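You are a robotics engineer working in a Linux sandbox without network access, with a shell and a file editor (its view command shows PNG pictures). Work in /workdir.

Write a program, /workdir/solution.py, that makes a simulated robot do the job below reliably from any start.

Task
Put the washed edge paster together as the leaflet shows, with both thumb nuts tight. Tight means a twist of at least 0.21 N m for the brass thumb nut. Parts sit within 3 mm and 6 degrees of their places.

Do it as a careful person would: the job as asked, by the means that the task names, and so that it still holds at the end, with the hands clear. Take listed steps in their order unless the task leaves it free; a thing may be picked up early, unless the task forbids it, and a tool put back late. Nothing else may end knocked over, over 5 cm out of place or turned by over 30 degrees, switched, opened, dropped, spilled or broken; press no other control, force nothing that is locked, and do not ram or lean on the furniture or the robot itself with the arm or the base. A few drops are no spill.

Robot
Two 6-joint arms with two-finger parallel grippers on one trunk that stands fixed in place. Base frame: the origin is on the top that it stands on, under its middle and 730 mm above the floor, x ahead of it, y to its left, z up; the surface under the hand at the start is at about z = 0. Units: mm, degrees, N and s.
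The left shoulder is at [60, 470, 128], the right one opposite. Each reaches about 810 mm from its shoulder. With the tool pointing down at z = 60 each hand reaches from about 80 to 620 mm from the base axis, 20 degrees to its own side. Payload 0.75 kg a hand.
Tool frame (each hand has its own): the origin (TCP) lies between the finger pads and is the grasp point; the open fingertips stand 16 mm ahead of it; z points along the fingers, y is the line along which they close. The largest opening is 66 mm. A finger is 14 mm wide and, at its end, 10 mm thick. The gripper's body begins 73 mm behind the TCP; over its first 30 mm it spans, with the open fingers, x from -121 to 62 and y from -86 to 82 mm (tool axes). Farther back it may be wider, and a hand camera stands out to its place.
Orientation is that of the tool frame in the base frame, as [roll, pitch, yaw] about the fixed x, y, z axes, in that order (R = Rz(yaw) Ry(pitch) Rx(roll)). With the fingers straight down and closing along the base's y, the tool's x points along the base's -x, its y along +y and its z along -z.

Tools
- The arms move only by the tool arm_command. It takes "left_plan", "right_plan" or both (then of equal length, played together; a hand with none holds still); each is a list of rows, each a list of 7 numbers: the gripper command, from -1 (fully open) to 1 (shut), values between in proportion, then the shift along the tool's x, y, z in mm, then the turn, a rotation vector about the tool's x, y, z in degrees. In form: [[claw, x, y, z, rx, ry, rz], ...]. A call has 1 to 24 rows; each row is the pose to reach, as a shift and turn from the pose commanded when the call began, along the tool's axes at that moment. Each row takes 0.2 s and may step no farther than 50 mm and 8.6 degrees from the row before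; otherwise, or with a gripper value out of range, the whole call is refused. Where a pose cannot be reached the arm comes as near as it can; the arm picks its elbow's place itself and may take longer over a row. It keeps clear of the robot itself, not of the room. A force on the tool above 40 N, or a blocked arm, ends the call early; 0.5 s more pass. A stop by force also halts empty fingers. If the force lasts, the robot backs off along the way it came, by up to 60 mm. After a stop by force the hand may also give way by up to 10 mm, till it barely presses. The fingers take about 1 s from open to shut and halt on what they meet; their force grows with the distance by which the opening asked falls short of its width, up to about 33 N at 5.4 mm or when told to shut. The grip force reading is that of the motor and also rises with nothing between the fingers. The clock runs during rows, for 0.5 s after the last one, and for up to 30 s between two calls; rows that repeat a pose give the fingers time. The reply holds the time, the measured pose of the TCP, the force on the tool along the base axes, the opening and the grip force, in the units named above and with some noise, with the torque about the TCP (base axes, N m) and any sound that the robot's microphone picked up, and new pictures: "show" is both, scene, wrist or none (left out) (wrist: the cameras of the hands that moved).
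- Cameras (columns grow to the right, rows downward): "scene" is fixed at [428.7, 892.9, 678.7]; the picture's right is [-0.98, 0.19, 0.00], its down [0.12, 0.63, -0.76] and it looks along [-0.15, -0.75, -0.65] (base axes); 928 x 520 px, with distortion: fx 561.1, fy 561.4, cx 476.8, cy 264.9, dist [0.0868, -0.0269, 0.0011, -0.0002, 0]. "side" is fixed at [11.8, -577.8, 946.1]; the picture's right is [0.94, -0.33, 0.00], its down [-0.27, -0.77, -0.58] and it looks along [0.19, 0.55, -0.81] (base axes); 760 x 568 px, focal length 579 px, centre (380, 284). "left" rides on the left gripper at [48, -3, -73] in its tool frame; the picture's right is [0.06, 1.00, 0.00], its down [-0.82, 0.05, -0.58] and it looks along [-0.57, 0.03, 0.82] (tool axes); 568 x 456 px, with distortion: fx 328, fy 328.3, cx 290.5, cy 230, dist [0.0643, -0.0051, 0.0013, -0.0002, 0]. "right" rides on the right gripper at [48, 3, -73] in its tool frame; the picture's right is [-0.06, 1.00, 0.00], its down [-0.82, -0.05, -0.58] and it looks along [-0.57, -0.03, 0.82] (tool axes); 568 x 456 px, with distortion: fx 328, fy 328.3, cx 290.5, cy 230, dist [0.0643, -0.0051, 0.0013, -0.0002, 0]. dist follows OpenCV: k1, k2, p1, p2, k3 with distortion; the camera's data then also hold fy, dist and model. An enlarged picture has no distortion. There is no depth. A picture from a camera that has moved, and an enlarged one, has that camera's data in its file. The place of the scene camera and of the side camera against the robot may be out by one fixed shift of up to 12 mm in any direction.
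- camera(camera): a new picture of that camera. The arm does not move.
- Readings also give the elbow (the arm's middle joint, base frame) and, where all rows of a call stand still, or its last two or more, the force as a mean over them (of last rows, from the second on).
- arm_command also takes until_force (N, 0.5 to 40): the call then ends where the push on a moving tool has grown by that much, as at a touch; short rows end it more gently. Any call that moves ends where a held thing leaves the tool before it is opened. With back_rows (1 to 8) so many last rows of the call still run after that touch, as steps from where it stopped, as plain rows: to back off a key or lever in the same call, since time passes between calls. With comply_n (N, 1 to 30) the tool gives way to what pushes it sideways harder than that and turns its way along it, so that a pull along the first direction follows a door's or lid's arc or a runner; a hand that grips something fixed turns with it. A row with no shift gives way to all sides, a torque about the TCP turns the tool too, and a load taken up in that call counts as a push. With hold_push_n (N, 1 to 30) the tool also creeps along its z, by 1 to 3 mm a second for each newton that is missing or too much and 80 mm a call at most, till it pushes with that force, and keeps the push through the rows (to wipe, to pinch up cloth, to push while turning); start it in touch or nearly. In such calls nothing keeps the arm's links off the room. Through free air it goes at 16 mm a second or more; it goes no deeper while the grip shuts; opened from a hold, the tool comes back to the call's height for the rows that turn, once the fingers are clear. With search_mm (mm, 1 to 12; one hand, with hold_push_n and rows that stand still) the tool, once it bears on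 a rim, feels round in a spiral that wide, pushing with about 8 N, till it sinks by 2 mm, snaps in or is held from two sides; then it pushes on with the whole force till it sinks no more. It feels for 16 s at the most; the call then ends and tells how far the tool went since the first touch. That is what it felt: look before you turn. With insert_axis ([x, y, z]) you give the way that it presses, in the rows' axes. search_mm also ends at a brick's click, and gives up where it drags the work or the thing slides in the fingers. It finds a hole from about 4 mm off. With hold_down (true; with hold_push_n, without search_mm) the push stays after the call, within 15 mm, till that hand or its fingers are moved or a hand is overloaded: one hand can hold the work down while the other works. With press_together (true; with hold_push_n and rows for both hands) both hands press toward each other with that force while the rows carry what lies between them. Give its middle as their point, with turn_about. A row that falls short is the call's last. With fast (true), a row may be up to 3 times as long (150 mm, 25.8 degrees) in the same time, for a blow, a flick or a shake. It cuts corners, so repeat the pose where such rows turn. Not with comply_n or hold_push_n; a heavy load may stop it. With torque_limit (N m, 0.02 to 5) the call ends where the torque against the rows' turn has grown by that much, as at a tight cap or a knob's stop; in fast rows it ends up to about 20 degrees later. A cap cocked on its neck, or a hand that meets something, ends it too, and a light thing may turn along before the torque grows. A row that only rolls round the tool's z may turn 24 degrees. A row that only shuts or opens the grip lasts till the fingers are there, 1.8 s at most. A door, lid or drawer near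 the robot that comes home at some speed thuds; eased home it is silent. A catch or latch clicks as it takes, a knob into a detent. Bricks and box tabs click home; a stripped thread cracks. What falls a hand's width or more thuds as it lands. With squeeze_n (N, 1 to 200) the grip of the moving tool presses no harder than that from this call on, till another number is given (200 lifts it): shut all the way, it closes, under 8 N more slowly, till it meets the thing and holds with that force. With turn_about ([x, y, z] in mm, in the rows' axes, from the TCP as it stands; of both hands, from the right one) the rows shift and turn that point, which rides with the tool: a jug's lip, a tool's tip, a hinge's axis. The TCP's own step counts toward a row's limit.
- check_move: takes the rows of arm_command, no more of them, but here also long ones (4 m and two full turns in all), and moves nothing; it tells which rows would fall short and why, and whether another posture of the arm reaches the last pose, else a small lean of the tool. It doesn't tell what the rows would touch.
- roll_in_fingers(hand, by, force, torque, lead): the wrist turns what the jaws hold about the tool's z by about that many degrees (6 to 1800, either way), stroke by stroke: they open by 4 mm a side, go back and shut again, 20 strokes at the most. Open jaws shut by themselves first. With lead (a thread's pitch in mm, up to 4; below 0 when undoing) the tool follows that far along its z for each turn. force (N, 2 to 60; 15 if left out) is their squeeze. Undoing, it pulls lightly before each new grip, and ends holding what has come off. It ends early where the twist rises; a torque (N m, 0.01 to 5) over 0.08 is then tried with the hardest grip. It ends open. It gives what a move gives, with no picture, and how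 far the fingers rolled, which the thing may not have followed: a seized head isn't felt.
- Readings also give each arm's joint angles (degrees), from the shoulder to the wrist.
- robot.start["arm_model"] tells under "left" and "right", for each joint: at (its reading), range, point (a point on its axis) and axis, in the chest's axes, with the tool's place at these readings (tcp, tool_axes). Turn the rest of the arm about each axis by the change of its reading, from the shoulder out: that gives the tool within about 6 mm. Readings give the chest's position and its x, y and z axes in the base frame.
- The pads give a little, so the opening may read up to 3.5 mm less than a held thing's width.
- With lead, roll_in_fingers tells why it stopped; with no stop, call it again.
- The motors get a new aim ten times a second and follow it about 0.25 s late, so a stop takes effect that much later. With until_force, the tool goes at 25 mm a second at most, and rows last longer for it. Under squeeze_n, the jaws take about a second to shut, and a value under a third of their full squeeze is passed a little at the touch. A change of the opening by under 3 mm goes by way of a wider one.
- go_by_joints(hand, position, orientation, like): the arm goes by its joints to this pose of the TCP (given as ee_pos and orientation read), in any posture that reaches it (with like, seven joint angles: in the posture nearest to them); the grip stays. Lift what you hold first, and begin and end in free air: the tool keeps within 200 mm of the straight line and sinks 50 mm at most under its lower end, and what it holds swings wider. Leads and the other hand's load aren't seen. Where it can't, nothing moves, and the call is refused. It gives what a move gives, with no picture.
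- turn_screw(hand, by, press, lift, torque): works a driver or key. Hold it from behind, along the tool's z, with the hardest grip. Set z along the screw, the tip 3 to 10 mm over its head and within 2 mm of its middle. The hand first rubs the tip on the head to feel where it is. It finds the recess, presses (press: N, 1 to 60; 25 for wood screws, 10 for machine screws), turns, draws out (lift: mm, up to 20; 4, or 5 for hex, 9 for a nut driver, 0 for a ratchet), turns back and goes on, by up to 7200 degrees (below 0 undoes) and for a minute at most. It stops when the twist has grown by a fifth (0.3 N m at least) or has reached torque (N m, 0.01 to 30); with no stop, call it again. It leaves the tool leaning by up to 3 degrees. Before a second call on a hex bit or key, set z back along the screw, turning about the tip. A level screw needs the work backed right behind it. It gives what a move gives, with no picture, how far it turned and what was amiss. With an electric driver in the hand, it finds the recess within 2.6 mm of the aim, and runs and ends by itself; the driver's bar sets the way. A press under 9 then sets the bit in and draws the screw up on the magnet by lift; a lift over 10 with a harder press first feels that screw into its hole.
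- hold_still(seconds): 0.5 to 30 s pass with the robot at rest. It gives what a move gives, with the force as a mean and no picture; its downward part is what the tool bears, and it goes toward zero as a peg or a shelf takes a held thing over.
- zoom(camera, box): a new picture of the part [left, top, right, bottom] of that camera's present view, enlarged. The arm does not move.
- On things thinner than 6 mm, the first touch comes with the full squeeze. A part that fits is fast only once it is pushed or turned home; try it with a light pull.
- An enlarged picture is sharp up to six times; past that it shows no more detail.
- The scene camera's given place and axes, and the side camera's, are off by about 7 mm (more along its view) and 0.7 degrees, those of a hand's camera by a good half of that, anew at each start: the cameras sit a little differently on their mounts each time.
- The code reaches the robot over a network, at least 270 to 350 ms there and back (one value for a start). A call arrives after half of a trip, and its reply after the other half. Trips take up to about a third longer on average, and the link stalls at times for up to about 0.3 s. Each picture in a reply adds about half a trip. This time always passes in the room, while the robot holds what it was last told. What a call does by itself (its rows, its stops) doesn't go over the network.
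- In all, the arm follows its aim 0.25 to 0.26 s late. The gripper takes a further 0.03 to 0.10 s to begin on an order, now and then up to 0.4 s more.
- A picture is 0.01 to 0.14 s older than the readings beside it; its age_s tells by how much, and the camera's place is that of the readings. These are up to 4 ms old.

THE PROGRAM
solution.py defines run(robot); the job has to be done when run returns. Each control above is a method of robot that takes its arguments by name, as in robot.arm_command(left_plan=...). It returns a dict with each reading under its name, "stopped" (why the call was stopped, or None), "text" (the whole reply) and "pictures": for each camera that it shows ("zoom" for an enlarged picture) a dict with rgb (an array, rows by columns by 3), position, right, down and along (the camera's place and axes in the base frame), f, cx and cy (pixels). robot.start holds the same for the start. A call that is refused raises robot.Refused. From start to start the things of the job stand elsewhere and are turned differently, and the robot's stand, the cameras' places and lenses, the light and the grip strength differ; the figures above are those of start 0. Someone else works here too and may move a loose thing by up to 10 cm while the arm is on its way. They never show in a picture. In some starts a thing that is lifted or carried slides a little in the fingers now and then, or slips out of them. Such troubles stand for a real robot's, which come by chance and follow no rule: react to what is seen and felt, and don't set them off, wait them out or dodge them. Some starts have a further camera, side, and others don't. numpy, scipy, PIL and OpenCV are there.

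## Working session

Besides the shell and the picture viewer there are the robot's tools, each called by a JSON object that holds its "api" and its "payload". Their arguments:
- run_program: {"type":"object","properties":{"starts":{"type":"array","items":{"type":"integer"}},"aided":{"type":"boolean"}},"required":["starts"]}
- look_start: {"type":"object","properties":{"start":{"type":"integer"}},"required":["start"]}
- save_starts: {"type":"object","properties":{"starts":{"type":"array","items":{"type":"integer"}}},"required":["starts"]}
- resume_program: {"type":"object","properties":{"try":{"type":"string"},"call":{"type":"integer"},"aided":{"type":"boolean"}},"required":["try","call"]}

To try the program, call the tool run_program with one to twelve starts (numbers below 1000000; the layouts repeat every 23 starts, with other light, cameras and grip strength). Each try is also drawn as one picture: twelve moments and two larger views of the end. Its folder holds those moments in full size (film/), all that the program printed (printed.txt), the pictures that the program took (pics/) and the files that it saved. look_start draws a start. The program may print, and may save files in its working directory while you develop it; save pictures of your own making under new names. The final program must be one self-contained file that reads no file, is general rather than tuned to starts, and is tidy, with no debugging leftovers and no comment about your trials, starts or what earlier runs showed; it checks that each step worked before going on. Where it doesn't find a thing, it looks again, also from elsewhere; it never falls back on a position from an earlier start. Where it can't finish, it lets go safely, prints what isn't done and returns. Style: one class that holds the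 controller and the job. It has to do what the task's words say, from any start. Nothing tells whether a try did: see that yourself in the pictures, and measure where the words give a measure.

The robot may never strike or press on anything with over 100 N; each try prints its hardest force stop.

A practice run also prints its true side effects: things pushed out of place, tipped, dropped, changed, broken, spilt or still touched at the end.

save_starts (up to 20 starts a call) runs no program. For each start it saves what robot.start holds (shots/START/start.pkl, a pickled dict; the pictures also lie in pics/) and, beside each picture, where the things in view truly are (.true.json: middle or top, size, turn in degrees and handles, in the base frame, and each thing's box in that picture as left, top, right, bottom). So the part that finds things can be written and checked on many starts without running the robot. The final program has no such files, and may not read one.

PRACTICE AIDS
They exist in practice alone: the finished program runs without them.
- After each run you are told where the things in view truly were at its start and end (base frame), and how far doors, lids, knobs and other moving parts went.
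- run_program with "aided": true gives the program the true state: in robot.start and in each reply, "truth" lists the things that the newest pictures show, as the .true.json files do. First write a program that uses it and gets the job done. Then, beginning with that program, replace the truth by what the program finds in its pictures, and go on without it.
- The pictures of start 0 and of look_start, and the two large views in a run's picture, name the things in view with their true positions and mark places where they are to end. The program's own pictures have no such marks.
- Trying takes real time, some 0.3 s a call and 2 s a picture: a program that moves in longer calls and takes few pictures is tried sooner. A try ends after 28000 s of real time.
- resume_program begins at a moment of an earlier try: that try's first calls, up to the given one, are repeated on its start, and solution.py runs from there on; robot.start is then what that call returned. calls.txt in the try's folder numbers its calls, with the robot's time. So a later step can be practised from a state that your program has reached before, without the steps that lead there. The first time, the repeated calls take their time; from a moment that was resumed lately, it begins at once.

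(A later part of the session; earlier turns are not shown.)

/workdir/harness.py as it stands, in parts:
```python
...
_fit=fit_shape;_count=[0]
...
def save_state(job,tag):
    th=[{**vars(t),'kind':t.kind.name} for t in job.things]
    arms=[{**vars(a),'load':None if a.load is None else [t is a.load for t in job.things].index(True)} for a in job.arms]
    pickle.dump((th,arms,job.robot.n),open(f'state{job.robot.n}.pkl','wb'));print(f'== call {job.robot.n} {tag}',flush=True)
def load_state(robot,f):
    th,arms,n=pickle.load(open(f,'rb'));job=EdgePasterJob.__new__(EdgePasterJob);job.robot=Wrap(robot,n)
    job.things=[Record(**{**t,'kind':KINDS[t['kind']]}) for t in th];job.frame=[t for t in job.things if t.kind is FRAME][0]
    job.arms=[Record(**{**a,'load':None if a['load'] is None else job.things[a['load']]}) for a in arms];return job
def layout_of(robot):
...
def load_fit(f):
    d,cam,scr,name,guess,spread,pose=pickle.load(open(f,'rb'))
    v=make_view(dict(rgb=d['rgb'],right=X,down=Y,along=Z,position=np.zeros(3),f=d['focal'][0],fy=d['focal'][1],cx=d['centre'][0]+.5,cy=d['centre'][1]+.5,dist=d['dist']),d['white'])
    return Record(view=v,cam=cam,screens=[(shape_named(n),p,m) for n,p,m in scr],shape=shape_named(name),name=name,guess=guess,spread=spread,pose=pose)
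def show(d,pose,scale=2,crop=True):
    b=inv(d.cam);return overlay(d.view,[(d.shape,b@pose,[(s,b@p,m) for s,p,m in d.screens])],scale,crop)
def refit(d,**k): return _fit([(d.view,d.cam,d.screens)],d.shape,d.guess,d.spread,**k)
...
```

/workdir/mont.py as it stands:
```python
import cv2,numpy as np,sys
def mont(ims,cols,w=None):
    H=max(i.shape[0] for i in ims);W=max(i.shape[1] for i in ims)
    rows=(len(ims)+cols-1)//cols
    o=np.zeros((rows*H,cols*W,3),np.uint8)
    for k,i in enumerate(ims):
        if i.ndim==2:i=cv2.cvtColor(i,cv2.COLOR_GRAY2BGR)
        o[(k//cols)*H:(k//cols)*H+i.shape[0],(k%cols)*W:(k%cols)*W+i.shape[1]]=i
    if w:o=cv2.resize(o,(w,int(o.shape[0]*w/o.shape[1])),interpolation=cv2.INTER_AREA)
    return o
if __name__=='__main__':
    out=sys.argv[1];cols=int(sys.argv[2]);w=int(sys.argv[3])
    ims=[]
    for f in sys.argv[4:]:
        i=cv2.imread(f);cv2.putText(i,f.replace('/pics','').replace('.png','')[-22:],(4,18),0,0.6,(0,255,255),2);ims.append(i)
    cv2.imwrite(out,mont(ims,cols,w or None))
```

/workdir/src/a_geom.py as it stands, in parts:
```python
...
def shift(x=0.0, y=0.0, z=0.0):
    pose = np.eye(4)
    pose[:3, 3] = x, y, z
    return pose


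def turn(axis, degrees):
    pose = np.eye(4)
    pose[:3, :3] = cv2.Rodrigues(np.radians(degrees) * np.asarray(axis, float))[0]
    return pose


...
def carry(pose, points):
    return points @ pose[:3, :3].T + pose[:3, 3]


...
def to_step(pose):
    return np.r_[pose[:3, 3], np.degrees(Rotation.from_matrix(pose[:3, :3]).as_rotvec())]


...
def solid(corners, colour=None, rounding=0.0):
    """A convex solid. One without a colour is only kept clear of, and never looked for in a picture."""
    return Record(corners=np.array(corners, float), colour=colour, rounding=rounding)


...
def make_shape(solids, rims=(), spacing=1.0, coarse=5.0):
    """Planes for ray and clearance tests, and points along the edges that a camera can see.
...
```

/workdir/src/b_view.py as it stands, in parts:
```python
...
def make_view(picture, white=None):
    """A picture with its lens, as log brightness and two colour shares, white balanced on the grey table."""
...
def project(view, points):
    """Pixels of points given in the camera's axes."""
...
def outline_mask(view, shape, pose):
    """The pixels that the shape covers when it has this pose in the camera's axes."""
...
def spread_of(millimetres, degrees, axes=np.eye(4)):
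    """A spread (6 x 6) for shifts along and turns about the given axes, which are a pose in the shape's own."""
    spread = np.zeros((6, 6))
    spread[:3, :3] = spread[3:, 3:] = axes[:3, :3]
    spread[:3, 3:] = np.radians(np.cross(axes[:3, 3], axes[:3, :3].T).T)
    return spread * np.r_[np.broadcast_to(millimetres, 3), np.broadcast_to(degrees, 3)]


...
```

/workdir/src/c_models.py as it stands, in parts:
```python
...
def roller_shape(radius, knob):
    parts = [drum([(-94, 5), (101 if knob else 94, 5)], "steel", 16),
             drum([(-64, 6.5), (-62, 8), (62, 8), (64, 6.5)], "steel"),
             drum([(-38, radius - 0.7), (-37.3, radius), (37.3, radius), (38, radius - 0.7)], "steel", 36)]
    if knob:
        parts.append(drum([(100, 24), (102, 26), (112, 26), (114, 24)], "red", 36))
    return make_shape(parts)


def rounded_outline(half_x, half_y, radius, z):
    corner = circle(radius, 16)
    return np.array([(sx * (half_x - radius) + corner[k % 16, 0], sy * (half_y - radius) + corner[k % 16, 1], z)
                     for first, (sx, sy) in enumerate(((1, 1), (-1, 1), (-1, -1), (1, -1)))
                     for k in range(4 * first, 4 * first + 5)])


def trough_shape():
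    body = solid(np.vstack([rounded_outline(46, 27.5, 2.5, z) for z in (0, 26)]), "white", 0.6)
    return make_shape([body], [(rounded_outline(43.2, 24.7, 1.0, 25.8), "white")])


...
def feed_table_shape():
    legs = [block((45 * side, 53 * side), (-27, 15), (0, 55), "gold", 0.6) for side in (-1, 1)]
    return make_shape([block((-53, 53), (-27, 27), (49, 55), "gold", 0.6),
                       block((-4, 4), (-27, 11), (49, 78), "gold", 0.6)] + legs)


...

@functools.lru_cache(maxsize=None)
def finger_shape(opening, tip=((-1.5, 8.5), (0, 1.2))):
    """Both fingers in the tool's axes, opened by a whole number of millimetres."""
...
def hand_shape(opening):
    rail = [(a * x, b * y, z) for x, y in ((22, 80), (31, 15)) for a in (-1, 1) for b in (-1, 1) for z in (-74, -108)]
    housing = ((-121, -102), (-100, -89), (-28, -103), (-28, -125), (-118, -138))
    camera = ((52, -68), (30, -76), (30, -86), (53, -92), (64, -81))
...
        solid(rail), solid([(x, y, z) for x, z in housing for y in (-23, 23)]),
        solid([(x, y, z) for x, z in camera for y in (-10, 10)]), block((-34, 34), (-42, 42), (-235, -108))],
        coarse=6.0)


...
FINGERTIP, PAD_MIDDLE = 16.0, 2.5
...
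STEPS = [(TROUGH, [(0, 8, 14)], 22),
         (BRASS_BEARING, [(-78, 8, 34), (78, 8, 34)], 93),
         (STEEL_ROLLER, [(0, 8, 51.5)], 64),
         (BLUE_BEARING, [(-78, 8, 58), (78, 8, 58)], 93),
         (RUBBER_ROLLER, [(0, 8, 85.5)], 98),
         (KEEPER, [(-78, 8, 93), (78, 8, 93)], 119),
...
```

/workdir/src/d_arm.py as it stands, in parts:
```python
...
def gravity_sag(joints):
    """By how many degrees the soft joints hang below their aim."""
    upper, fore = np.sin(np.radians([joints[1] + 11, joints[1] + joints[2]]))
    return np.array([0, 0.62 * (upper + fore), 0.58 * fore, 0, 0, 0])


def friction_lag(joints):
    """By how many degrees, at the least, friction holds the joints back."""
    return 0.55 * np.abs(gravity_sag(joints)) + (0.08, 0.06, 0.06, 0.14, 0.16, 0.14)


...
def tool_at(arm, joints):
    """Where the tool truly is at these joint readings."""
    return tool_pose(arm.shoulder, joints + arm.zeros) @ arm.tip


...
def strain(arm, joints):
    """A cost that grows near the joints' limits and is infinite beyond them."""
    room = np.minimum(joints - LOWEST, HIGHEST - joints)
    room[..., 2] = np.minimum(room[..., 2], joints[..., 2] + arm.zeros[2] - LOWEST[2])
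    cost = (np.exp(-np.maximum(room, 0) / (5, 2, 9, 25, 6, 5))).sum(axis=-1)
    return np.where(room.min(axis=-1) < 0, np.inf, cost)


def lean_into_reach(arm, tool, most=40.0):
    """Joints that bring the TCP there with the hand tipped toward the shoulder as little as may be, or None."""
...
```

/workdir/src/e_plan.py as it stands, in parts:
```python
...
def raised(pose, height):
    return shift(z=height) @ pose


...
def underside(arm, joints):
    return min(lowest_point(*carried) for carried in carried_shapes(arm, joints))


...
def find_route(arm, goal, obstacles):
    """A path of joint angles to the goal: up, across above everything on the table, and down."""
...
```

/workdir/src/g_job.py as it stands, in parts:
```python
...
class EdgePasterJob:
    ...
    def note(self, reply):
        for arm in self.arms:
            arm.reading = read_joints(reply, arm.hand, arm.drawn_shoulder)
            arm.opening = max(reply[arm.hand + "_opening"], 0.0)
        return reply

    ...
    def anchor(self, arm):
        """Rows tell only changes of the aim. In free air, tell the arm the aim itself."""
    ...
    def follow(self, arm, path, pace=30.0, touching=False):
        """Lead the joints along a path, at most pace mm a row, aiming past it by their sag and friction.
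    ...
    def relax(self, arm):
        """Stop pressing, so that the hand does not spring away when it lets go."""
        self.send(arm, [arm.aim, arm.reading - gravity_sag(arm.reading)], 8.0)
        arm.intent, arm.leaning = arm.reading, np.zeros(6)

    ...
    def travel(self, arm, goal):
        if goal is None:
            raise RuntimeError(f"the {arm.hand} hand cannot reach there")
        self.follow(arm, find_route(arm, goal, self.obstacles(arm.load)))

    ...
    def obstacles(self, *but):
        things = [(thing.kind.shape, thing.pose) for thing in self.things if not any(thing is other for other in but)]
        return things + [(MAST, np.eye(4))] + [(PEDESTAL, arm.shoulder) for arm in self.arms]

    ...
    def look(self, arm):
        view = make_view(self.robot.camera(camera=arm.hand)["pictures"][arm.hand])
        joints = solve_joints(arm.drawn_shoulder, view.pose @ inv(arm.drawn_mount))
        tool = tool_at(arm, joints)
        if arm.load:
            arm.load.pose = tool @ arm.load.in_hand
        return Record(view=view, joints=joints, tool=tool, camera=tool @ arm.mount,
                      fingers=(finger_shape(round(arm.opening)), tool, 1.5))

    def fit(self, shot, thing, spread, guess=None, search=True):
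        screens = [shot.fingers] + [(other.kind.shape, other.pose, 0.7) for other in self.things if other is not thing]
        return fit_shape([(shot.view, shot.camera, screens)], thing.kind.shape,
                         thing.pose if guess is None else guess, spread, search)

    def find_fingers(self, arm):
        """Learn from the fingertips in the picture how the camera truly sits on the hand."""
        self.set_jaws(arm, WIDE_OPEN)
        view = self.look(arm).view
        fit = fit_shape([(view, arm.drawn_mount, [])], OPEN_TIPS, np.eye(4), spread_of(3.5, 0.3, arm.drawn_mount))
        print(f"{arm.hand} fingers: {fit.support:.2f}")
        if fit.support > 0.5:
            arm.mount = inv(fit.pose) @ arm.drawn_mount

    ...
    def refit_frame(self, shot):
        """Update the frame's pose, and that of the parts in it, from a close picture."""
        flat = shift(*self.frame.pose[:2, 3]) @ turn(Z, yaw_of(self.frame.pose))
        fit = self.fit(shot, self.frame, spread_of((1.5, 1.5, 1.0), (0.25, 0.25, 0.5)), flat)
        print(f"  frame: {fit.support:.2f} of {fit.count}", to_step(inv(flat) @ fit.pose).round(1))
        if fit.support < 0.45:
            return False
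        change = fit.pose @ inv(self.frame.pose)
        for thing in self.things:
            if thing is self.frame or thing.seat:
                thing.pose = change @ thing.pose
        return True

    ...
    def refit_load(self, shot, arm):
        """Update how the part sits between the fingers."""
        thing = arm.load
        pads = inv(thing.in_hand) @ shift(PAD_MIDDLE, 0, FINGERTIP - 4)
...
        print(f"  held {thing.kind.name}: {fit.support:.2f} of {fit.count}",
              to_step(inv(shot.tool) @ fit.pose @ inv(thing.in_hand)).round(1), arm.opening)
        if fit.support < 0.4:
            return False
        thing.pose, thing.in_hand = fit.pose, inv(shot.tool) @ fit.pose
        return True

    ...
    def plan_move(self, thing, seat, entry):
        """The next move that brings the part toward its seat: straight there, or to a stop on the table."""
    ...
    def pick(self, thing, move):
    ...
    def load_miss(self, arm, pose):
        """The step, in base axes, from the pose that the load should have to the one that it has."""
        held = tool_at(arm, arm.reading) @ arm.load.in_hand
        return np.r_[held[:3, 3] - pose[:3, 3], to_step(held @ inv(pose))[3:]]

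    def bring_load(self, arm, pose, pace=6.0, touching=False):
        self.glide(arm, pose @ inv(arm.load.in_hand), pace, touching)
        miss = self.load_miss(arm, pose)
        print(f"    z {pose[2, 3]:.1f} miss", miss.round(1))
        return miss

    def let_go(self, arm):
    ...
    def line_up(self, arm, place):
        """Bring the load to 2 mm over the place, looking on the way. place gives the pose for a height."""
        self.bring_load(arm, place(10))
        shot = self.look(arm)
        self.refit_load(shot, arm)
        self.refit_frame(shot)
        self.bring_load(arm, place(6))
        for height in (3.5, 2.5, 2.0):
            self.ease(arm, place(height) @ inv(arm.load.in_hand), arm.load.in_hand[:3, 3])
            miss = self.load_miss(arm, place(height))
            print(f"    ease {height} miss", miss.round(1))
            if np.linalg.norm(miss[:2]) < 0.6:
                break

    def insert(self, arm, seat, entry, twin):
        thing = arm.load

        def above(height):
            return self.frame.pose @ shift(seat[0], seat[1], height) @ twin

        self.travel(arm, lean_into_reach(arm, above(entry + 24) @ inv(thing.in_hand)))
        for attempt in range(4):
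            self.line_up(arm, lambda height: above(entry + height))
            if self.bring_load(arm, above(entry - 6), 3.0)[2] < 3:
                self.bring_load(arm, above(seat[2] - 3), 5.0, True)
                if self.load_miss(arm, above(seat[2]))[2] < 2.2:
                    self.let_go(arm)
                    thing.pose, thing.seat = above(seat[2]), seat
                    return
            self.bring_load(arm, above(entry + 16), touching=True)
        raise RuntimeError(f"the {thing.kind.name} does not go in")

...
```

View /workdir/v/a.jpg

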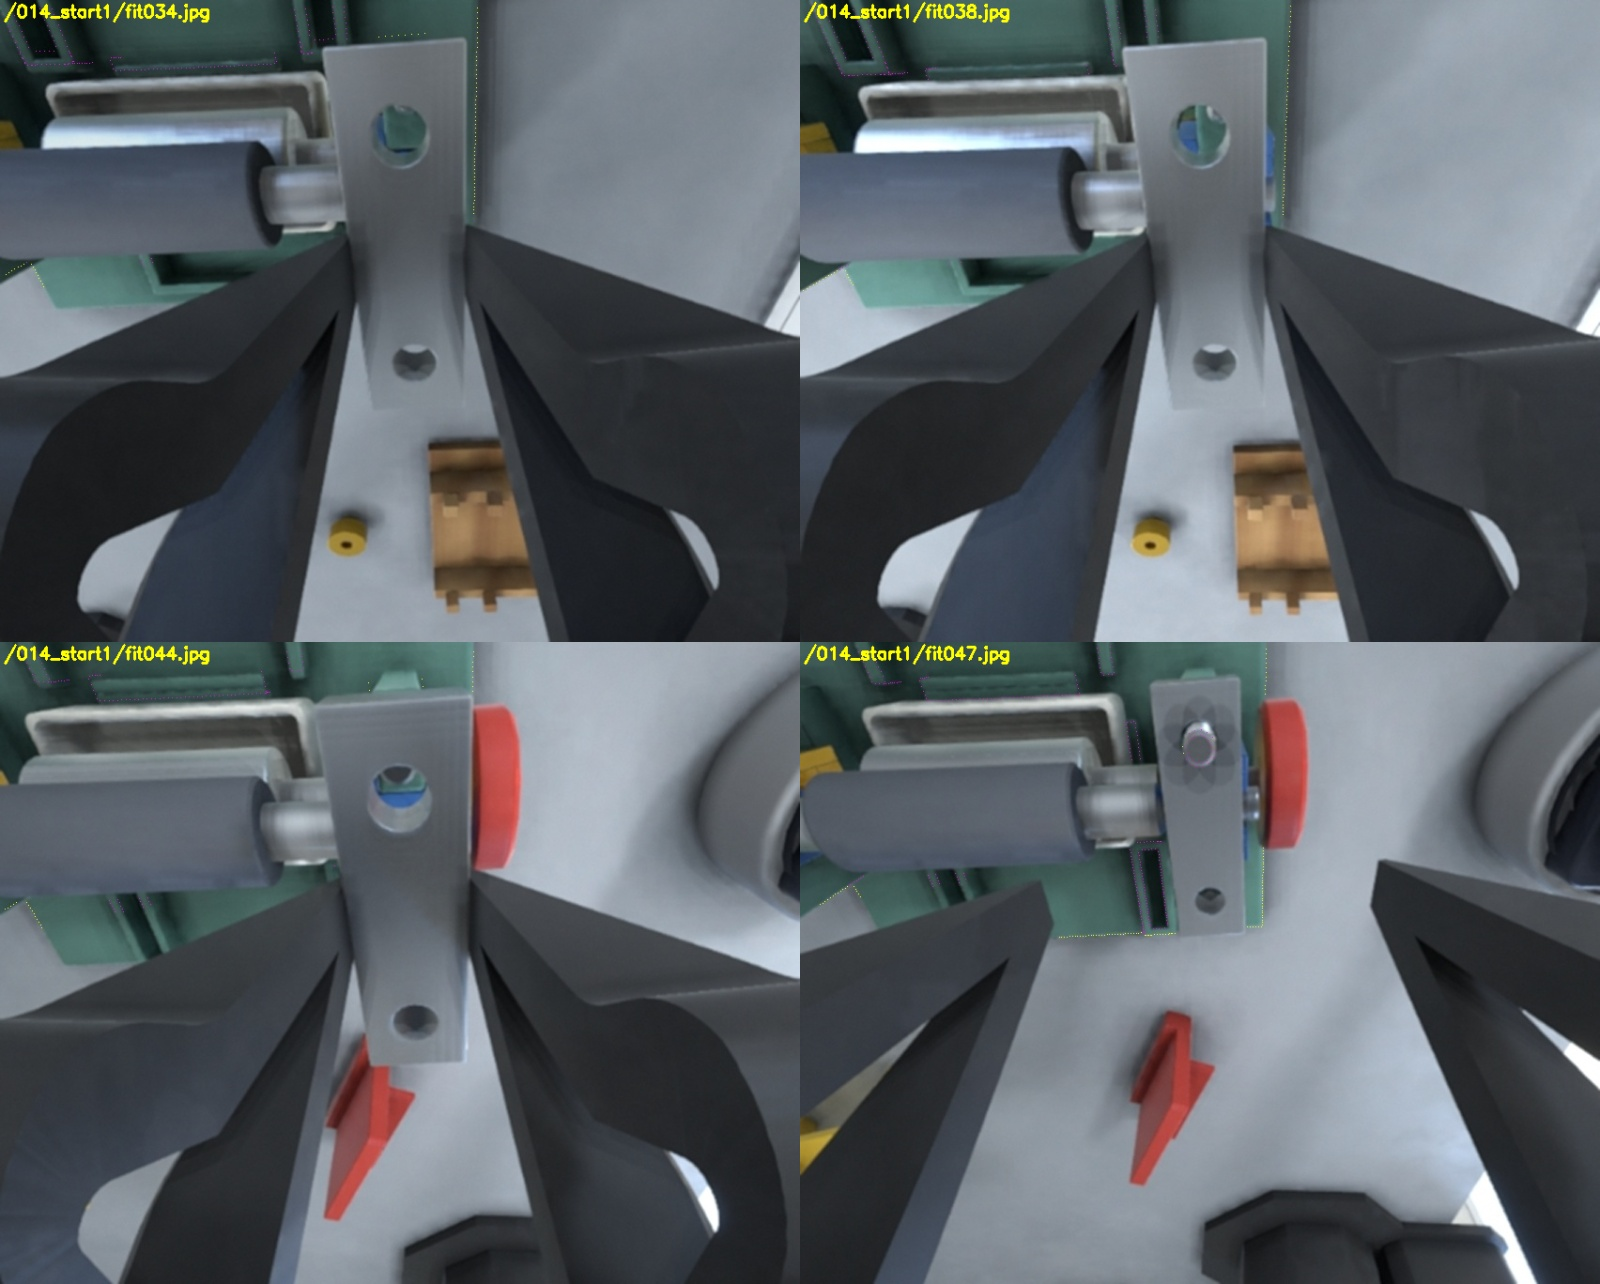

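```bash
cd /workdir; cat > t17.py <<'E'
exec(open('/workdir/harness.py').read())
def fs(opening):
    wedge=((8.5,0,16),(-1.5,0,16),(8.5,1.2,16),(-1.5,1.2,16),(18.1,19,-30),(18.1,3.5,-30),(-18,3.3,-30),(-18,19,-30),(21,23,-44),(21,4.5,-44),(-25,4.5,-44),(-25,23,-44))
    root=[(x,y,z) for z,xs,ys in((-44,(-25,25.5),(5.5,26.5)),(-59,(-27,27),(6.5,26.5)),(-74,(-22,22),(7,26.5))) for x in xs for y in ys]
    return make_shape([solid([(x,s*(opening/2+y),z) for x,y,z in c]) for s in(-1,1) for c in(wedge,root)])
ims=[]
for f in ['014_start1/fit034','014_start1/fit047','013_start1/fit022','014_start1/fit003']:
    d=load_fit(f'runs/{f}.pkl');sh,P,m=d.screens[0];op=round(2*sh.solids[1].corners[0,1]);im=np.ascontiguousarray(d.view.rgb[:,:,::-1])
    im=np.clip(im.astype(float)**0.6*9,0,255).astype(np.uint8)
    for s,c in((sh,(0,0,255)),(fs(op),(0,255,0))):
        cs,_=cv2.findContours(outline_mask(d.view,s,inv(d.cam)@P),cv2.RETR_LIST,cv2.CHAIN_APPROX_NONE);cv2.drawContours(im,cs,-1,c,1)
    ims.append(im[120:])
cv2.imwrite('v/a.jpg',np.vstack([np.hstack(ims[:2]),np.hstack(ims[2:])]),[1,92])
E
python3 t17.py
```

```text
(no output)
```

View /workdir/v/a.jpg

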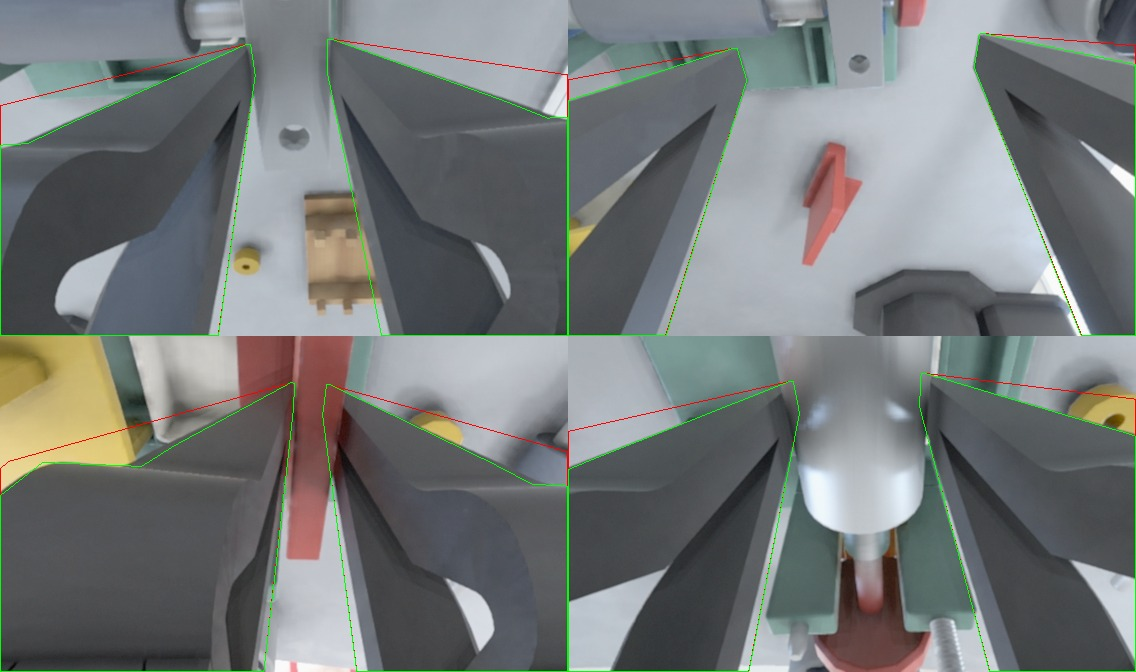

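```bash
cd /workdir; python3 - <<'E'
p='src/c_models.py';s=open(p).read()
a=s.index("@functools.lru_cache(maxsize=None)\ndef finger_shape");b=s.index("@functools.lru_cache(maxsize=None)\ndef hand_shape")
s=s[:a]+'''def finger_solids(opening, sections):
    """A solid for each finger; sections lists (z, the span in x, the span in y from the pad outward)."""
    return [solid([(x, side * (opening / 2 + y), z) for z, xs, ys in sections for x in xs for y in ys])
            for side in (-1, 1)]


@functools.lru_cache(maxsize=None)
def finger_shape(opening):
    """Both fingers as the hand's camera sees them, opened by a whole number of millimetres."""
    front = ((FINGERTIP, (-1.5, 8.5), (0, 1.2)), (-30, (-18, 18.1), (3.4, 19)), (-44, (-25, 21), (4.5, 23)))
    root = ((-44, (-25, 25.5), (5.5, 26.5)), (-59, (-27, 27), (6.5, 26.5)), (-74, (-22, 22), (7, 26.5)))
    return make_shape(finger_solids(opening, front) + finger_solids(opening, root))


'''+s[b:]
s=s.replace("    return make_shape(finger_shape(opening, ((-7, 8.5), (0, 10))).solids + [","    finger = ((FINGERTIP, (-7, 8.5), (0, 10)), (-47, (-26, 27), (4.7, 26.5)), (-74, (-22, 22), (6.5, 26.5)))\n    return make_shape(finger_solids(opening, finger) + [")
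open(p,'w').write(s)
p='src/d_arm.py';s=open(p).read()
s=s.replace("return np.array([0, 0.62 * (upper + fore), 0.58 * fore, 0, 0, 0])","return np.array([0, 0.9 * upper + 0.63 * fore, 0.47 * fore, 0, 0, 0])")
s=s.replace("return 0.55 * np.abs(gravity_sag(joints)) + (0.08, 0.06, 0.06, 0.14, 0.16, 0.14)","return 0.42 * np.abs(gravity_sag(joints)) + (0.08, 0.2, 0.19, 0.13, 0.15, 0.14)")
s=s.replace("cost = (np.exp(-np.maximum(room, 0) / (5, 2, 9, 25, 6, 5))).sum(axis=-1)","cost = np.exp(-np.maximum(room, 0) / (5, 2, 11, 25, 6, 5)) @ (1, 1, 3, 1, 1, 1)")
open(p,'w').write(s)
E
sed -i 's/round(arm.opening)), tool, 1.5))/round(arm.opening)), tool, 1.0))/' src/g_job.py
cat > t17.py <<'E'
exec(open('/workdir/harness.py').read())
ims=[]
for f in ['013_start1/fit001','013_start1/fit012','014_start1/fit001','014_start1/fit008']:
    d=load_fit(f'runs/{f}.pkl')
    ft=_fit([(d.view,d.cam,d.screens)],d.shape,d.guess,spread_of((0.7,0.7,0.1),(0.1,0.1,0.5)));print(d.name,ft.support,to_step(inv(d.guess)@ft.pose))
    ims.append(show(d,ft.pose,2))
h=520
ims=[cv2.resize(i,None,fx=min(h/i.shape[0],760/i.shape[1]),fy=min(h/i.shape[0],760/i.shape[1])) for i in ims];ims=[np.pad(i,((0,h-i.shape[0]),(0,760-i.shape[1]),(0,0))) for i in ims]
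cv2.imwrite('v/a.jpg',np.vstack([np.hstack(ims[:2]),np.hstack(ims[2:])]),[1,92])
E
python3 t17.py
```

```text
feed table 0.79746544 [ 0.32 -0.14  0.21 -0.03  0.02 -0.42]
feed table 0.6498352 [ 0.14 -0.63  0.16 -0.01 -0.05  0.24]
steel roller 0.66334015 [ 0.18  0.81  0.01  0.   -0.01  0.31]
steel roller 0.8807713 [-1.15  0.69 -0.01  0.    0.02  0.24]
```

View /workdir/v/a.jpg

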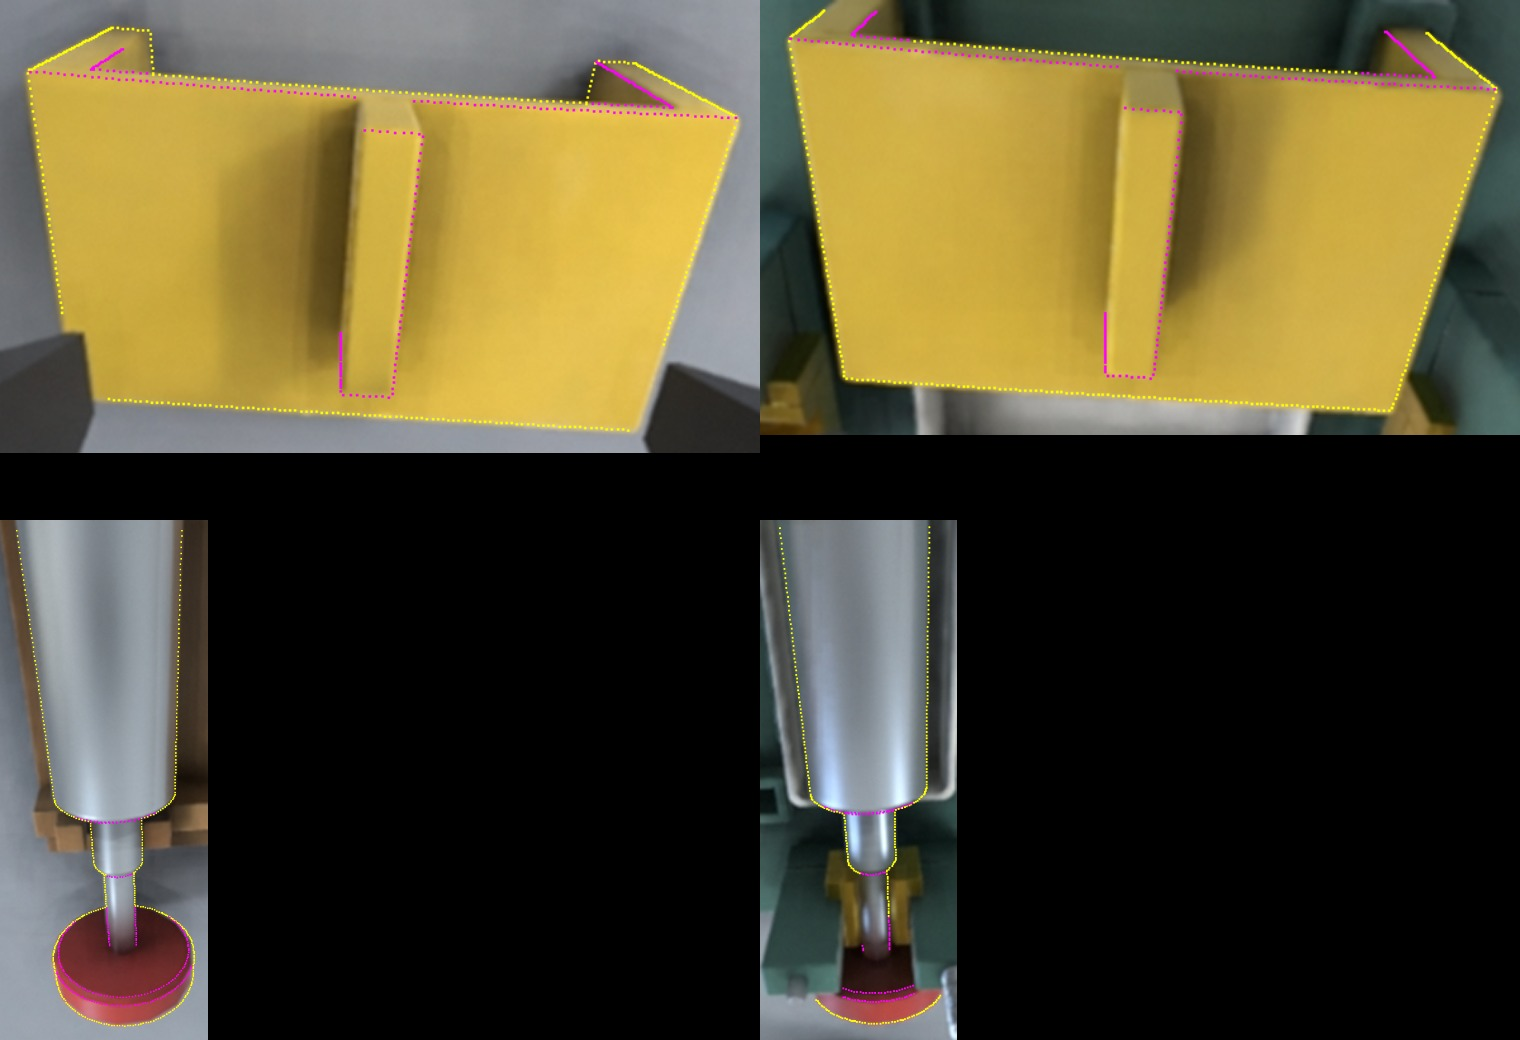

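```bash
cd /workdir; python3 - <<'E'
p='src/c_models.py';s=open(p).read()
s=s.replace('(-27, 15), (0, 55), "gold", 0.6)','(-27, 15), (0, 56), "gold", 0.5)').replace('(-27, 27), (49, 55), "gold", 0.6)','(-27, 27), (50, 56), "gold", 0.5)').replace('(-27, 11), (49, 78), "gold", 0.6)','(-27, 11), (50, 78), "gold", 0.5)')
s=s.replace("[(100, 24), (102, 26), (112, 26), (114, 24)]","[(100, 24.6), (101.3, 25.9), (112.7, 25.9), (114, 24.6)]")
s=s.replace('''    body = solid(np.vstack([rounded_outline(46, 27.5, 2.5, z) for z in (0, 26)]), "white", 0.6)
    return make_shape([body], [(rounded_outline(43.2, 24.7, 1.0, 25.8), "white")])''','''    return make_shape([solid(np.vstack([rounded_outline(46, 27.5, 2.5, z) for z in (0, 26)]), "white", 0.6)])''')
open(p,'w').write(s)
p='src/g_job.py';s=open(p).read()
s=s.replace('''        self.follow(arm, find_route(arm, goal, self.obstacles(arm.load)))''','''        if arm.adrift and underside(arm, arm.reading) > 130:
            self.anchor(arm)
        self.follow(arm, find_route(arm, goal, self.obstacles(arm.load)))''')
s=s.replace('''    def find_fingers(''','''    def refit(self, shot, thing, narrow, wide, guess=None):
        """Fit a thing that has most likely stayed within the narrow spread, but may have slipped within the wide."""
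        stayed = self.fit(shot, thing, narrow, guess)
        slipped = self.fit(shot, thing, wide, guess)
        return slipped if slipped.support > stayed.support + 0.12 else stayed

    def find_fingers(''')
s=s.replace("fit = self.fit(shot, self.frame, spread_of((1.5, 1.5, 1.0), (0.25, 0.25, 0.5)), flat)","fit = self.refit(shot, self.frame, spread_of(0.5, (0.1, 0.1, 0.2)), spread_of((5, 5, 0.7), (0.2, 0.2, 2.5)), flat)")
s=s.replace("fit = self.fit(shot, thing, spread_of((1.5, 0.5, 0.6), (0.6, 3.0, 0.6), pads))","fit = self.refit(shot, thing, spread_of((1.0, 0.4, 0.5), (0.5, 2.0, 0.5), pads),\n                         spread_of((5, 0.5, 4), (1, 10, 1), pads))")
s=s.replace("self.bring_load(arm, place(10))","self.bring_load(arm, place(12))")
a=s.index("        for attempt in range(4):\n            self.line_up");b=s.index('        raise RuntimeError(f"the {thing.kind.name} does not go in")')
s=s[:a]+'''        for attempt in range(4):
            self.line_up(arm, lambda height: above(entry + height))
            if self.sink(arm, above(entry - 4)) and self.sink(arm, above(seat[2] + 1.5)):
                self.let_go(arm)
                thing.pose, thing.seat = above(seat[2]), seat
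                return
            self.relax(arm)
            self.bring_load(arm, above(entry + 22))
'''+s[b:]
s=s.replace('''    def insert(''','''    def sink(self, arm, pose):
        """Press the load down to a pose, circling with it where it sticks. Tells whether it got there."""
        for press, radius in ((3, 0), (7, 0), (9, 2.5), (10, 4.5)):
            if radius:
                self.circle_load(arm, raised(pose, -press), radius)
            else:
                self.bring_load(arm, raised(pose, -press), 4.0, True)
            if self.load_miss(arm, pose)[2] < 0:
                return True
        return False

    def circle_load(self, arm, pose, radius):
        phases = np.linspace(0, 1, 25)[1:]
        offsets = radius * np.sin(np.pi * phases) ** 0.5 * np.exp(4j * np.pi * phases)
        path = [lean_into_reach(arm, shift(offset.real, offset.imag) @ pose @ turn(Z, 0.5 * offset.real)
                                @ inv(arm.load.in_hand)) for offset in offsets]
        self.follow(arm, [joints for joints in path if joints is not None], 4.0, True)
        print("    circled", radius, self.load_miss(arm, pose).round(1))

    def insert(''')
s=s.replace("np.sin(np.pi * phases) ** 0.5","np.abs(np.sin(np.pi * phases)) ** 0.5")
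open(p,'w').write(s)
p='harness.py';s=open(p).read()
s=s.replace("Record(**{**a,'load'","Record(**{'adrift':True,**a,'load'")
s+='''def said(r): return ' '.join(l for l in r['text'].split('\\n') if not l.startswith(('t:','left_','right_','chest','left joints','right joints')))
def truth_in_frame(job,r,name):
    return [(carry(inv(job.frame.pose),np.array(t['centre'],float)).round(1).tolist(),{k:v for k,v in t.items() if k not in('name','centre','box','size')}) for t in r.get('truth',[]) if name in t['name']]
'''
open(p,'w').write(s)
E
cat > solution.py <<'E'
exec(open('/workdir/harness.py').read())
def run(robot):
    job=load_state(robot,'/workdir/runs/014_start1/state312.pkl');job.robot.n=312
    kind,seats,entry=STEPS[6];seat=seats[1]
    place=job.frame.pose@shift(*seat)
    thing=min((t for t in job.things if t.kind is kind),key=lambda t:np.linalg.norm(t.pose[:2,3]-place[:2,3]))
    move=job.plan_move(thing,seat,entry);arm=move.arm;twin=inv(place)@move.leave
    print(arm.hand,move.seat,move.cost,to_step(kind.grasps[move.grasp]))
    job.pick(thing,move)
    above=lambda h: job.frame.pose@shift(seat[0],seat[1],h)@twin
    job.travel(arm,lean_into_reach(arm,above(entry+24)@inv(thing.in_hand)))
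    job.line_up(arm,lambda h:above(entry+h))
    job.bring_load(arm,above(entry-5),3.,True);job.bring_load(arm,above(entry-9),3.,True)
    save_state(job,'on stud');print(arm.reading)
    r=job.robot.camera(camera=arm.hand);print(truth_in_frame(job,r,'thumb'))
    for k in range(3):
        r=job.note(job.robot.roll_in_fingers(hand=arm.hand,by=720,lead=1.25,torque=0.05));print(r['t'],said(r),arm.reading,arm.opening,carry(inv(job.frame.pose),tool_at(arm,arm.reading)[:3,3]))
        r=job.robot.camera(camera=arm.hand);print(truth_in_frame(job,r,'thumb'))
E
```

```text
(no output)
```

{"api": "resume_program", "payload": {"try": "014_start1", "call": 312, "aided": true}}

```text
start 1: the program ran to its end; ended at 728 s after 29 calls; force stops 0; side effects: none; picture: runs/018_start1/film.png
truly, at the start (base frame, mm): edge paster frame middle [258.0, 18.0, 59.0], turned -174.0 degrees; white paste trough middle [294.0, 238.0, 13.0], turned 25.0 degrees; brass bearing middle [377.0, 366.0, 12.0], turned 37.0 degrees; blue bearing middle [167.0, 364.0, 17.0], turned -93.0 degrees; keeper plate middle [425.0, -7.0, 6.0], turned 124.0 degrees; brass bearing middle [477.0, 65.0, 12.0], turned -82.0 degrees; blue bearing middle [404.0, 167.0, 17.0], turned 2.0 degrees; keeper plate middle [200.0, -279.0, 6.0], turned -2.0 degrees; steel paste roller middle [394.0, -250.0, 34.0], turned -84.0 degrees; grey rubber roller middle [188.0, -175.0, 15.0], turned 178.0 degrees; red paste wiper middle [196.0, 202.0, 38.0], turned -109.0 degrees; yellow feed table middle [426.0, 255.0, 39.0], turned 19.0 degrees; brass thumb nut middle [305.0, -253.0, 9.0], turned -25.0 degrees; brass thumb nut middle [218.0, -108.0, 9.0], turned -156.0 degrees; roller cradle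 middle [428.0, -236.0, 18.0], turned -84.0 degrees; leaflet middle [624.0, 6.0, 133.0], turned -90.0 degrees
truly, at the end (base frame, mm): edge paster frame middle [258.0, 18.0, 59.0], turned -174.0 degrees; white paste trough middle [259.0, 9.0, 27.0], turned 6.0 degrees; brass bearing middle [181.0, 1.0, 46.0], turned 6.0 degrees; blue bearing middle [181.0, 1.0, 75.0], turned 6.0 degrees; keeper plate middle [335.0, 17.0, 99.0], turned -173.0 degrees; brass bearing middle [337.0, 19.0, 46.0], turned 6.0 degrees; blue bearing middle [337.0, 18.0, 75.0], turned 6.0 degrees; keeper plate middle [181.0, 1.0, 99.0], turned 6.0 degrees; steel paste roller middle [250.0, 9.0, 52.0], turned -174.0 degrees; grey rubber roller middle [258.0, 10.0, 86.0], turned 6.0 degrees; red paste wiper middle [196.0, 202.0, 38.0], turned -109.0 degrees; yellow feed table middle [426.0, 255.0, 39.0], turned 19.0 degrees; brass thumb nut middle [305.0, -253.0, 9.0], turned -25.0 degrees; brass thumb nut middle [184.0, -22.0, 119.0], turned 24.0 degrees; letter a block middle [323.0, 586.0, 14.0], turned -90.0 degrees; letter e block middle [255.0, 586.0, 14.0], turned -96.0 degrees
right True 0.3643263181432251 [   0.      0.     22.    127.28 -127.28    0.  ]
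[1]  thumb nut: 0.82 of 318 [ 0.2 -0.2 -0.9 -0.  -0.  -0.1]
  at the part [-0.3 -0.6  0.8 -0.   0.2 -0.2]
  closed to 27.0 on 27.5
[2][3]  held thumb nut: 0.82 of 244 [-0.2 -0.1  0.3  0.1 -0.6  0. ] 27.0
    z 131.1 miss [ 0.5  0.7  0.8 -0.1 -0.2  0.3]
[4][5]  held thumb nut: 0.78 of 276 [ 0.3 -0.1  0.1 -0.1 -1.5  0. ] 27.0
[6][7]  frame: 0.91 of 269 [-0.2 -0.3 -0.2 -0.1  0.1  0.1]
    z 124.7 miss [ 0.1  0.1 -1.9 -0.3  0.3  0. ]
    ease 3.5 miss [-0.8 -0.2 -0.4  0.  -0.3  0.1]
    ease 2.5 miss [-0.9  0.2  0.7  0.4  0.1  0.1]
    ease 2.0 miss [ 0.5 -0.6  1.1  0.3 -0.2 -0.1]
    z 113.7 miss [ 0.  -0.5  1.6  0.2  0.  -0.1]
    z 109.7 miss [ 0.4  0.2  1.6  0.1  0.  -0.1]
== call 334 on stud
[  74.33   21.15   79.69    0.21   79.22 -123.7 ]
[([-18.7, 274.1, 9.4], {'yaw': -25.0, 'tilt': 0, 'foot_top_z': [0.0, 17.0]}), ([77.6, 31.7, 121.3], {'yaw': 111.0, 'tilt': 0, 'foot_top_z': [112.0, 129.0]})]
687.2 fingers rolled: 384.0 strokes: 6 stopped: the arm has no room for the strokes [ 73.69  21.8   78.97   1.3   79.88 144.6 ] 27.0 [ 77.75  29.98 131.27]
[([-18.7, 274.1, 9.4], {'yaw': -25.0, 'tilt': 0, 'foot_top_z': [0.0, 17.0]}), ([77.6, 31.7, 119.3], {'yaw': 95.0, 'tilt': 0, 'foot_top_z': [111.0, 128.0]})]
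713.3 fingers rolled: 56.0 strokes: 2 stopped: the twist at the wrist rose to the torque asked for [ 73.7   21.53  79.59   1.4   78.97 -38.3 ] 41.5 [ 77.65  31.63 130.31]
[([-18.7, 274.1, 9.4], {'yaw': -25.0, 'tilt': 0, 'foot_top_z': [0.0, 17.0]}), ([77.6, 31.7, 119.3], {'yaw': 38.0, 'tilt': 0, 'foot_top_z': [111.0, 128.0]})]
727.2 fingers rolled: 13.0 strokes: 2 stopped: the twist at the wrist rose to the torque asked for [ 73.69  21.49  79.7    1.4   78.8  -25.2 ] 41.5 [ 77.79  31.6  130.07]
[([-18.7, 274.1, 9.4], {'yaw': -25.0, 'tilt': 0, 'foot_top_z': [0.0, 17.0]}), ([77.6, 31.7, 119.3], {'yaw': 24.0, 'tilt': 0, 'foot_top_z': [111.0, 128.0]})]
```

```bash
cd /workdir; head -22 runs/018_start1/printed.txt | cut -c1-200; ls runs/018_start1/pics | tail -8
```

```text
right True 0.3643263181432251 [   0.      0.     22.    127.28 -127.28    0.  ]
[1]  thumb nut: 0.82 of 318 [ 0.2 -0.2 -0.9 -0.  -0.  -0.1]
  at the part [-0.3 -0.6  0.8 -0.   0.2 -0.2]
  closed to 27.0 on 27.5
[2][3]  held thumb nut: 0.82 of 244 [-0.2 -0.1  0.3  0.1 -0.6  0. ] 27.0
    z 131.1 miss [ 0.5  0.7  0.8 -0.1 -0.2  0.3]
[4][5]  held thumb nut: 0.78 of 276 [ 0.3 -0.1  0.1 -0.1 -1.5  0. ] 27.0
[6][7]  frame: 0.91 of 269 [-0.2 -0.3 -0.2 -0.1  0.1  0.1]
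    z 124.7 miss [ 0.1  0.1 -1.9 -0.3  0.3  0. ]
    ease 3.5 miss [-0.8 -0.2 -0.4  0.  -0.3  0.1]
    ease 2.5 miss [-0.9  0.2  0.7  0.4  0.1  0.1]
    ease 2.0 miss [ 0.5 -0.6  1.1  0.3 -0.2 -0.1]
    z 113.7 miss [ 0.  -0.5  1.6  0.2  0.  -0.1]
    z 109.7 miss [ 0.4  0.2  1.6  0.1  0.  -0.1]
== call 334 on stud
[  74.33   21.15   79.69    0.21   79.22 -123.7 ]
[([-18.7, 274.1, 9.4], {'yaw': -25.0, 'tilt': 0, 'foot_top_z': [0.0, 17.0]}), ([77.6, 31.7, 121.3], {'yaw': 111.0, 'tilt': 0, 'foot_top_z': [112.0, 129.0]})]
687.2 fingers rolled: 384.0 strokes: 6 stopped: the arm has no room for the strokes [ 73.69  21.8   78.97   1.3   79.88 144.6 ] 27.0 [ 77.75  29.98 131.27]
[([-18.7, 274.1, 9.4], {'yaw': -25.0, 'tilt': 0, 'foot_top_z': [0.0, 17.0]}), ([77.6, 31.7, 119.3], {'yaw': 95.0, 'tilt': 0, 'foot_top_z': [111.0, 128.0]})]
713.3 fingers rolled: 56.0 strokes: 2 stopped: the twist at the wrist rose to the torque asked for [ 73.7   21.53  79.59   1.4   78.97 -38.3 ] 41.5 [ 77.65  31.63 130.31]
[([-18.7, 274.1, 9.4], {'yaw': -25.0, 'tilt': 0, 'foot_top_z': [0.0, 17.0]}), ([77.6, 31.7, 119.3], {'yaw': 38.0, 'tilt': 0, 'foot_top_z': [111.0, 128.0]})]
727.2 fingers rolled: 13.0 strokes: 2 stopped: the twist at the wrist rose to the torque asked for [ 73.69  21.49  79.7    1.4   78.8  -25.2 ] 41.5 [ 77.79  31.6  130.07]
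382_right.json
382_right.png
385_right.json
385_right.png
387_right.json
387_right.png
390_right.json
390_right.png
```

```bash
cd /workdir; cat > solution.py <<'E'
exec(open('/workdir/harness.py').read())
def run(robot):
    job=load_state(robot,'/workdir/runs/018_start1/state334.pkl');arm=job.arms[1]
    for cam in('scene','side'):
        v=make_view(robot.camera(camera=cam)['pictures'][cam]);u=project(v,carry(inv(v.pose),np.array([184,-22,112.])));w=36
        r=robot.zoom(camera=cam,box=[int(u[0]-w),int(u[1]-w*.75),int(u[0]+w),int(u[1]+w*.75)])
    for by,tq in ((360,0.12),(360,0.2),(360,0.3)):
        r=job.note(job.robot.roll_in_fingers(hand=arm.hand,by=by,lead=1.25,torque=tq));print(r['t'],said(r),arm.reading,arm.opening,r['right_wrist_torque'],carry(inv(job.frame.pose),tool_at(arm,arm.reading)[:3,3]))
        r=job.robot.camera(camera=arm.hand);print(truth_in_frame(job,r,'thumb'))
E
tail -3 runs/018_start1/calls.txt
```

```text
339 713.6 s camera
340 727.2 s roll_in_fingers
341 727.5 s camera
```

{"api": "resume_program", "payload": {"try": "018_start1", "call": 341, "aided": true}}

```text
start 1: the program ran to its end; ended at 971 s after 10 calls; force stops 0; side effects: none; picture: runs/019_start1/film.png
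truly, at the start (base frame, mm): edge paster frame middle [258.0, 18.0, 59.0], turned -174.0 degrees; white paste trough middle [294.0, 238.0, 13.0], turned 25.0 degrees; brass bearing middle [377.0, 366.0, 12.0], turned 37.0 degrees; blue bearing middle [167.0, 364.0, 17.0], turned -93.0 degrees; keeper plate middle [425.0, -7.0, 6.0], turned 124.0 degrees; brass bearing middle [477.0, 65.0, 12.0], turned -82.0 degrees; blue bearing middle [404.0, 167.0, 17.0], turned 2.0 degrees; keeper plate middle [200.0, -279.0, 6.0], turned -2.0 degrees; steel paste roller middle [394.0, -250.0, 34.0], turned -84.0 degrees; grey rubber roller middle [188.0, -175.0, 15.0], turned 178.0 degrees; red paste wiper middle [196.0, 202.0, 38.0], turned -109.0 degrees; yellow feed table middle [426.0, 255.0, 39.0], turned 19.0 degrees; brass thumb nut middle [305.0, -253.0, 9.0], turned -25.0 degrees; brass thumb nut middle [218.0, -108.0, 9.0], turned -156.0 degrees; roller cradle middle [428.0, -236.0, 18.0], turned -84.0 degrees; leaflet middle [624.0, 6.0, 133.0], turned -90.0 degrees
truly, at the end (base frame, mm): edge paster frame middle [258.0, 17.0, 59.0], turned -174.0 degrees; white paste trough middle [259.0, 9.0, 27.0], turned 6.0 degrees; brass bearing middle [181.0, 1.0, 46.0], turned 6.0 degrees; blue bearing middle [181.0, 1.0, 75.0], turned 6.0 degrees; keeper plate middle [335.0, 17.0, 99.0], turned -173.0 degrees; brass bearing middle [337.0, 18.0, 46.0], turned 6.0 degrees; blue bearing middle [337.0, 18.0, 75.0], turned 6.0 degrees; keeper plate middle [182.0, 2.0, 99.0], turned 4.0 degrees; steel paste roller middle [250.0, 9.0, 52.0], turned -174.0 degrees; grey rubber roller middle [258.0, 10.0, 86.0], turned 6.0 degrees; red paste wiper middle [196.0, 202.0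, 38.0], turned -109.0 degrees; yellow feed table middle [426.0, 255.0, 39.0], turned 19.0 degrees; brass thumb nut middle [305.0, -253.0, 9.0], turned -25.0 degrees; brass thumb nut middle [184.0, -22.0, 114.0], turned -70.0 degrees; letter a block middle [323.0, 586.0, 14.0], turned -90.0 degrees; letter e block middle [255.0, 586.0, 14.0], turned -96.0 degrees
866.7 fingers rolled: 360.0 strokes: 3 [74.13 21.67 80.4   0.41 78.02 70.7 ] 62.8 [-0.12, 0.05, -0.03] [ 79.23  30.69 125.06]
[([-18.7, 274.1, 9.4], {'yaw': -25.0, 'tilt': 0, 'foot_top_z': [0.0, 17.0]}), ([77.6, 31.7, 116.3], {'yaw': -68.0, 'tilt': 0, 'foot_top_z': [108.0, 125.0]})]
920.1 fingers rolled: 360.0 strokes: 6 [ 74.    21.61  80.71   0.6   77.6  128.8 ] 42.1 [-0.11, 0.07, 0.0] [ 78.26  29.92 124.03]
[([-18.7, 274.1, 9.4], {'yaw': -25.0, 'tilt': 0, 'foot_top_z': [0.0, 17.0]}), ([77.6, 31.7, 115.3], {'yaw': -67.0, 'tilt': 0, 'foot_top_z': [107.0, 124.0]})]
969.9 fingers rolled: 360.0 strokes: 4 [ 73.9   21.95  80.5    0.8   77.18 135.4 ] 65.4 [0.13, 0.0, 0.01] [ 77.16  27.73 122.38]
[([-18.7, 274.1, 9.4], {'yaw': -25.0, 'tilt': 0, 'foot_top_z': [0.0, 17.0]}), ([77.6, 31.7, 114.3], {'yaw': -70.0, 'tilt': 0, 'foot_top_z': [105.0, 122.0]})]
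```

```bash
cd /workdir; ls runs/019_start1/pics; python3 mont.py v/a.jpg 3 1500 runs/019_start1/pics/*zoom*.png runs/018_start1/pics/382_right.png $(ls runs/019_start1/pics/*right.png | tail -3)
```

```text
392_right.json
392_right.png
393_scene.json
393_scene.png
394_zoom.json
394_zoom.png
395_side.json
395_side.png
396_zoom.json
396_zoom.png
398_right.json
398_right.png
401_right.json
401_right.png
404_right.json
404_right.png
```

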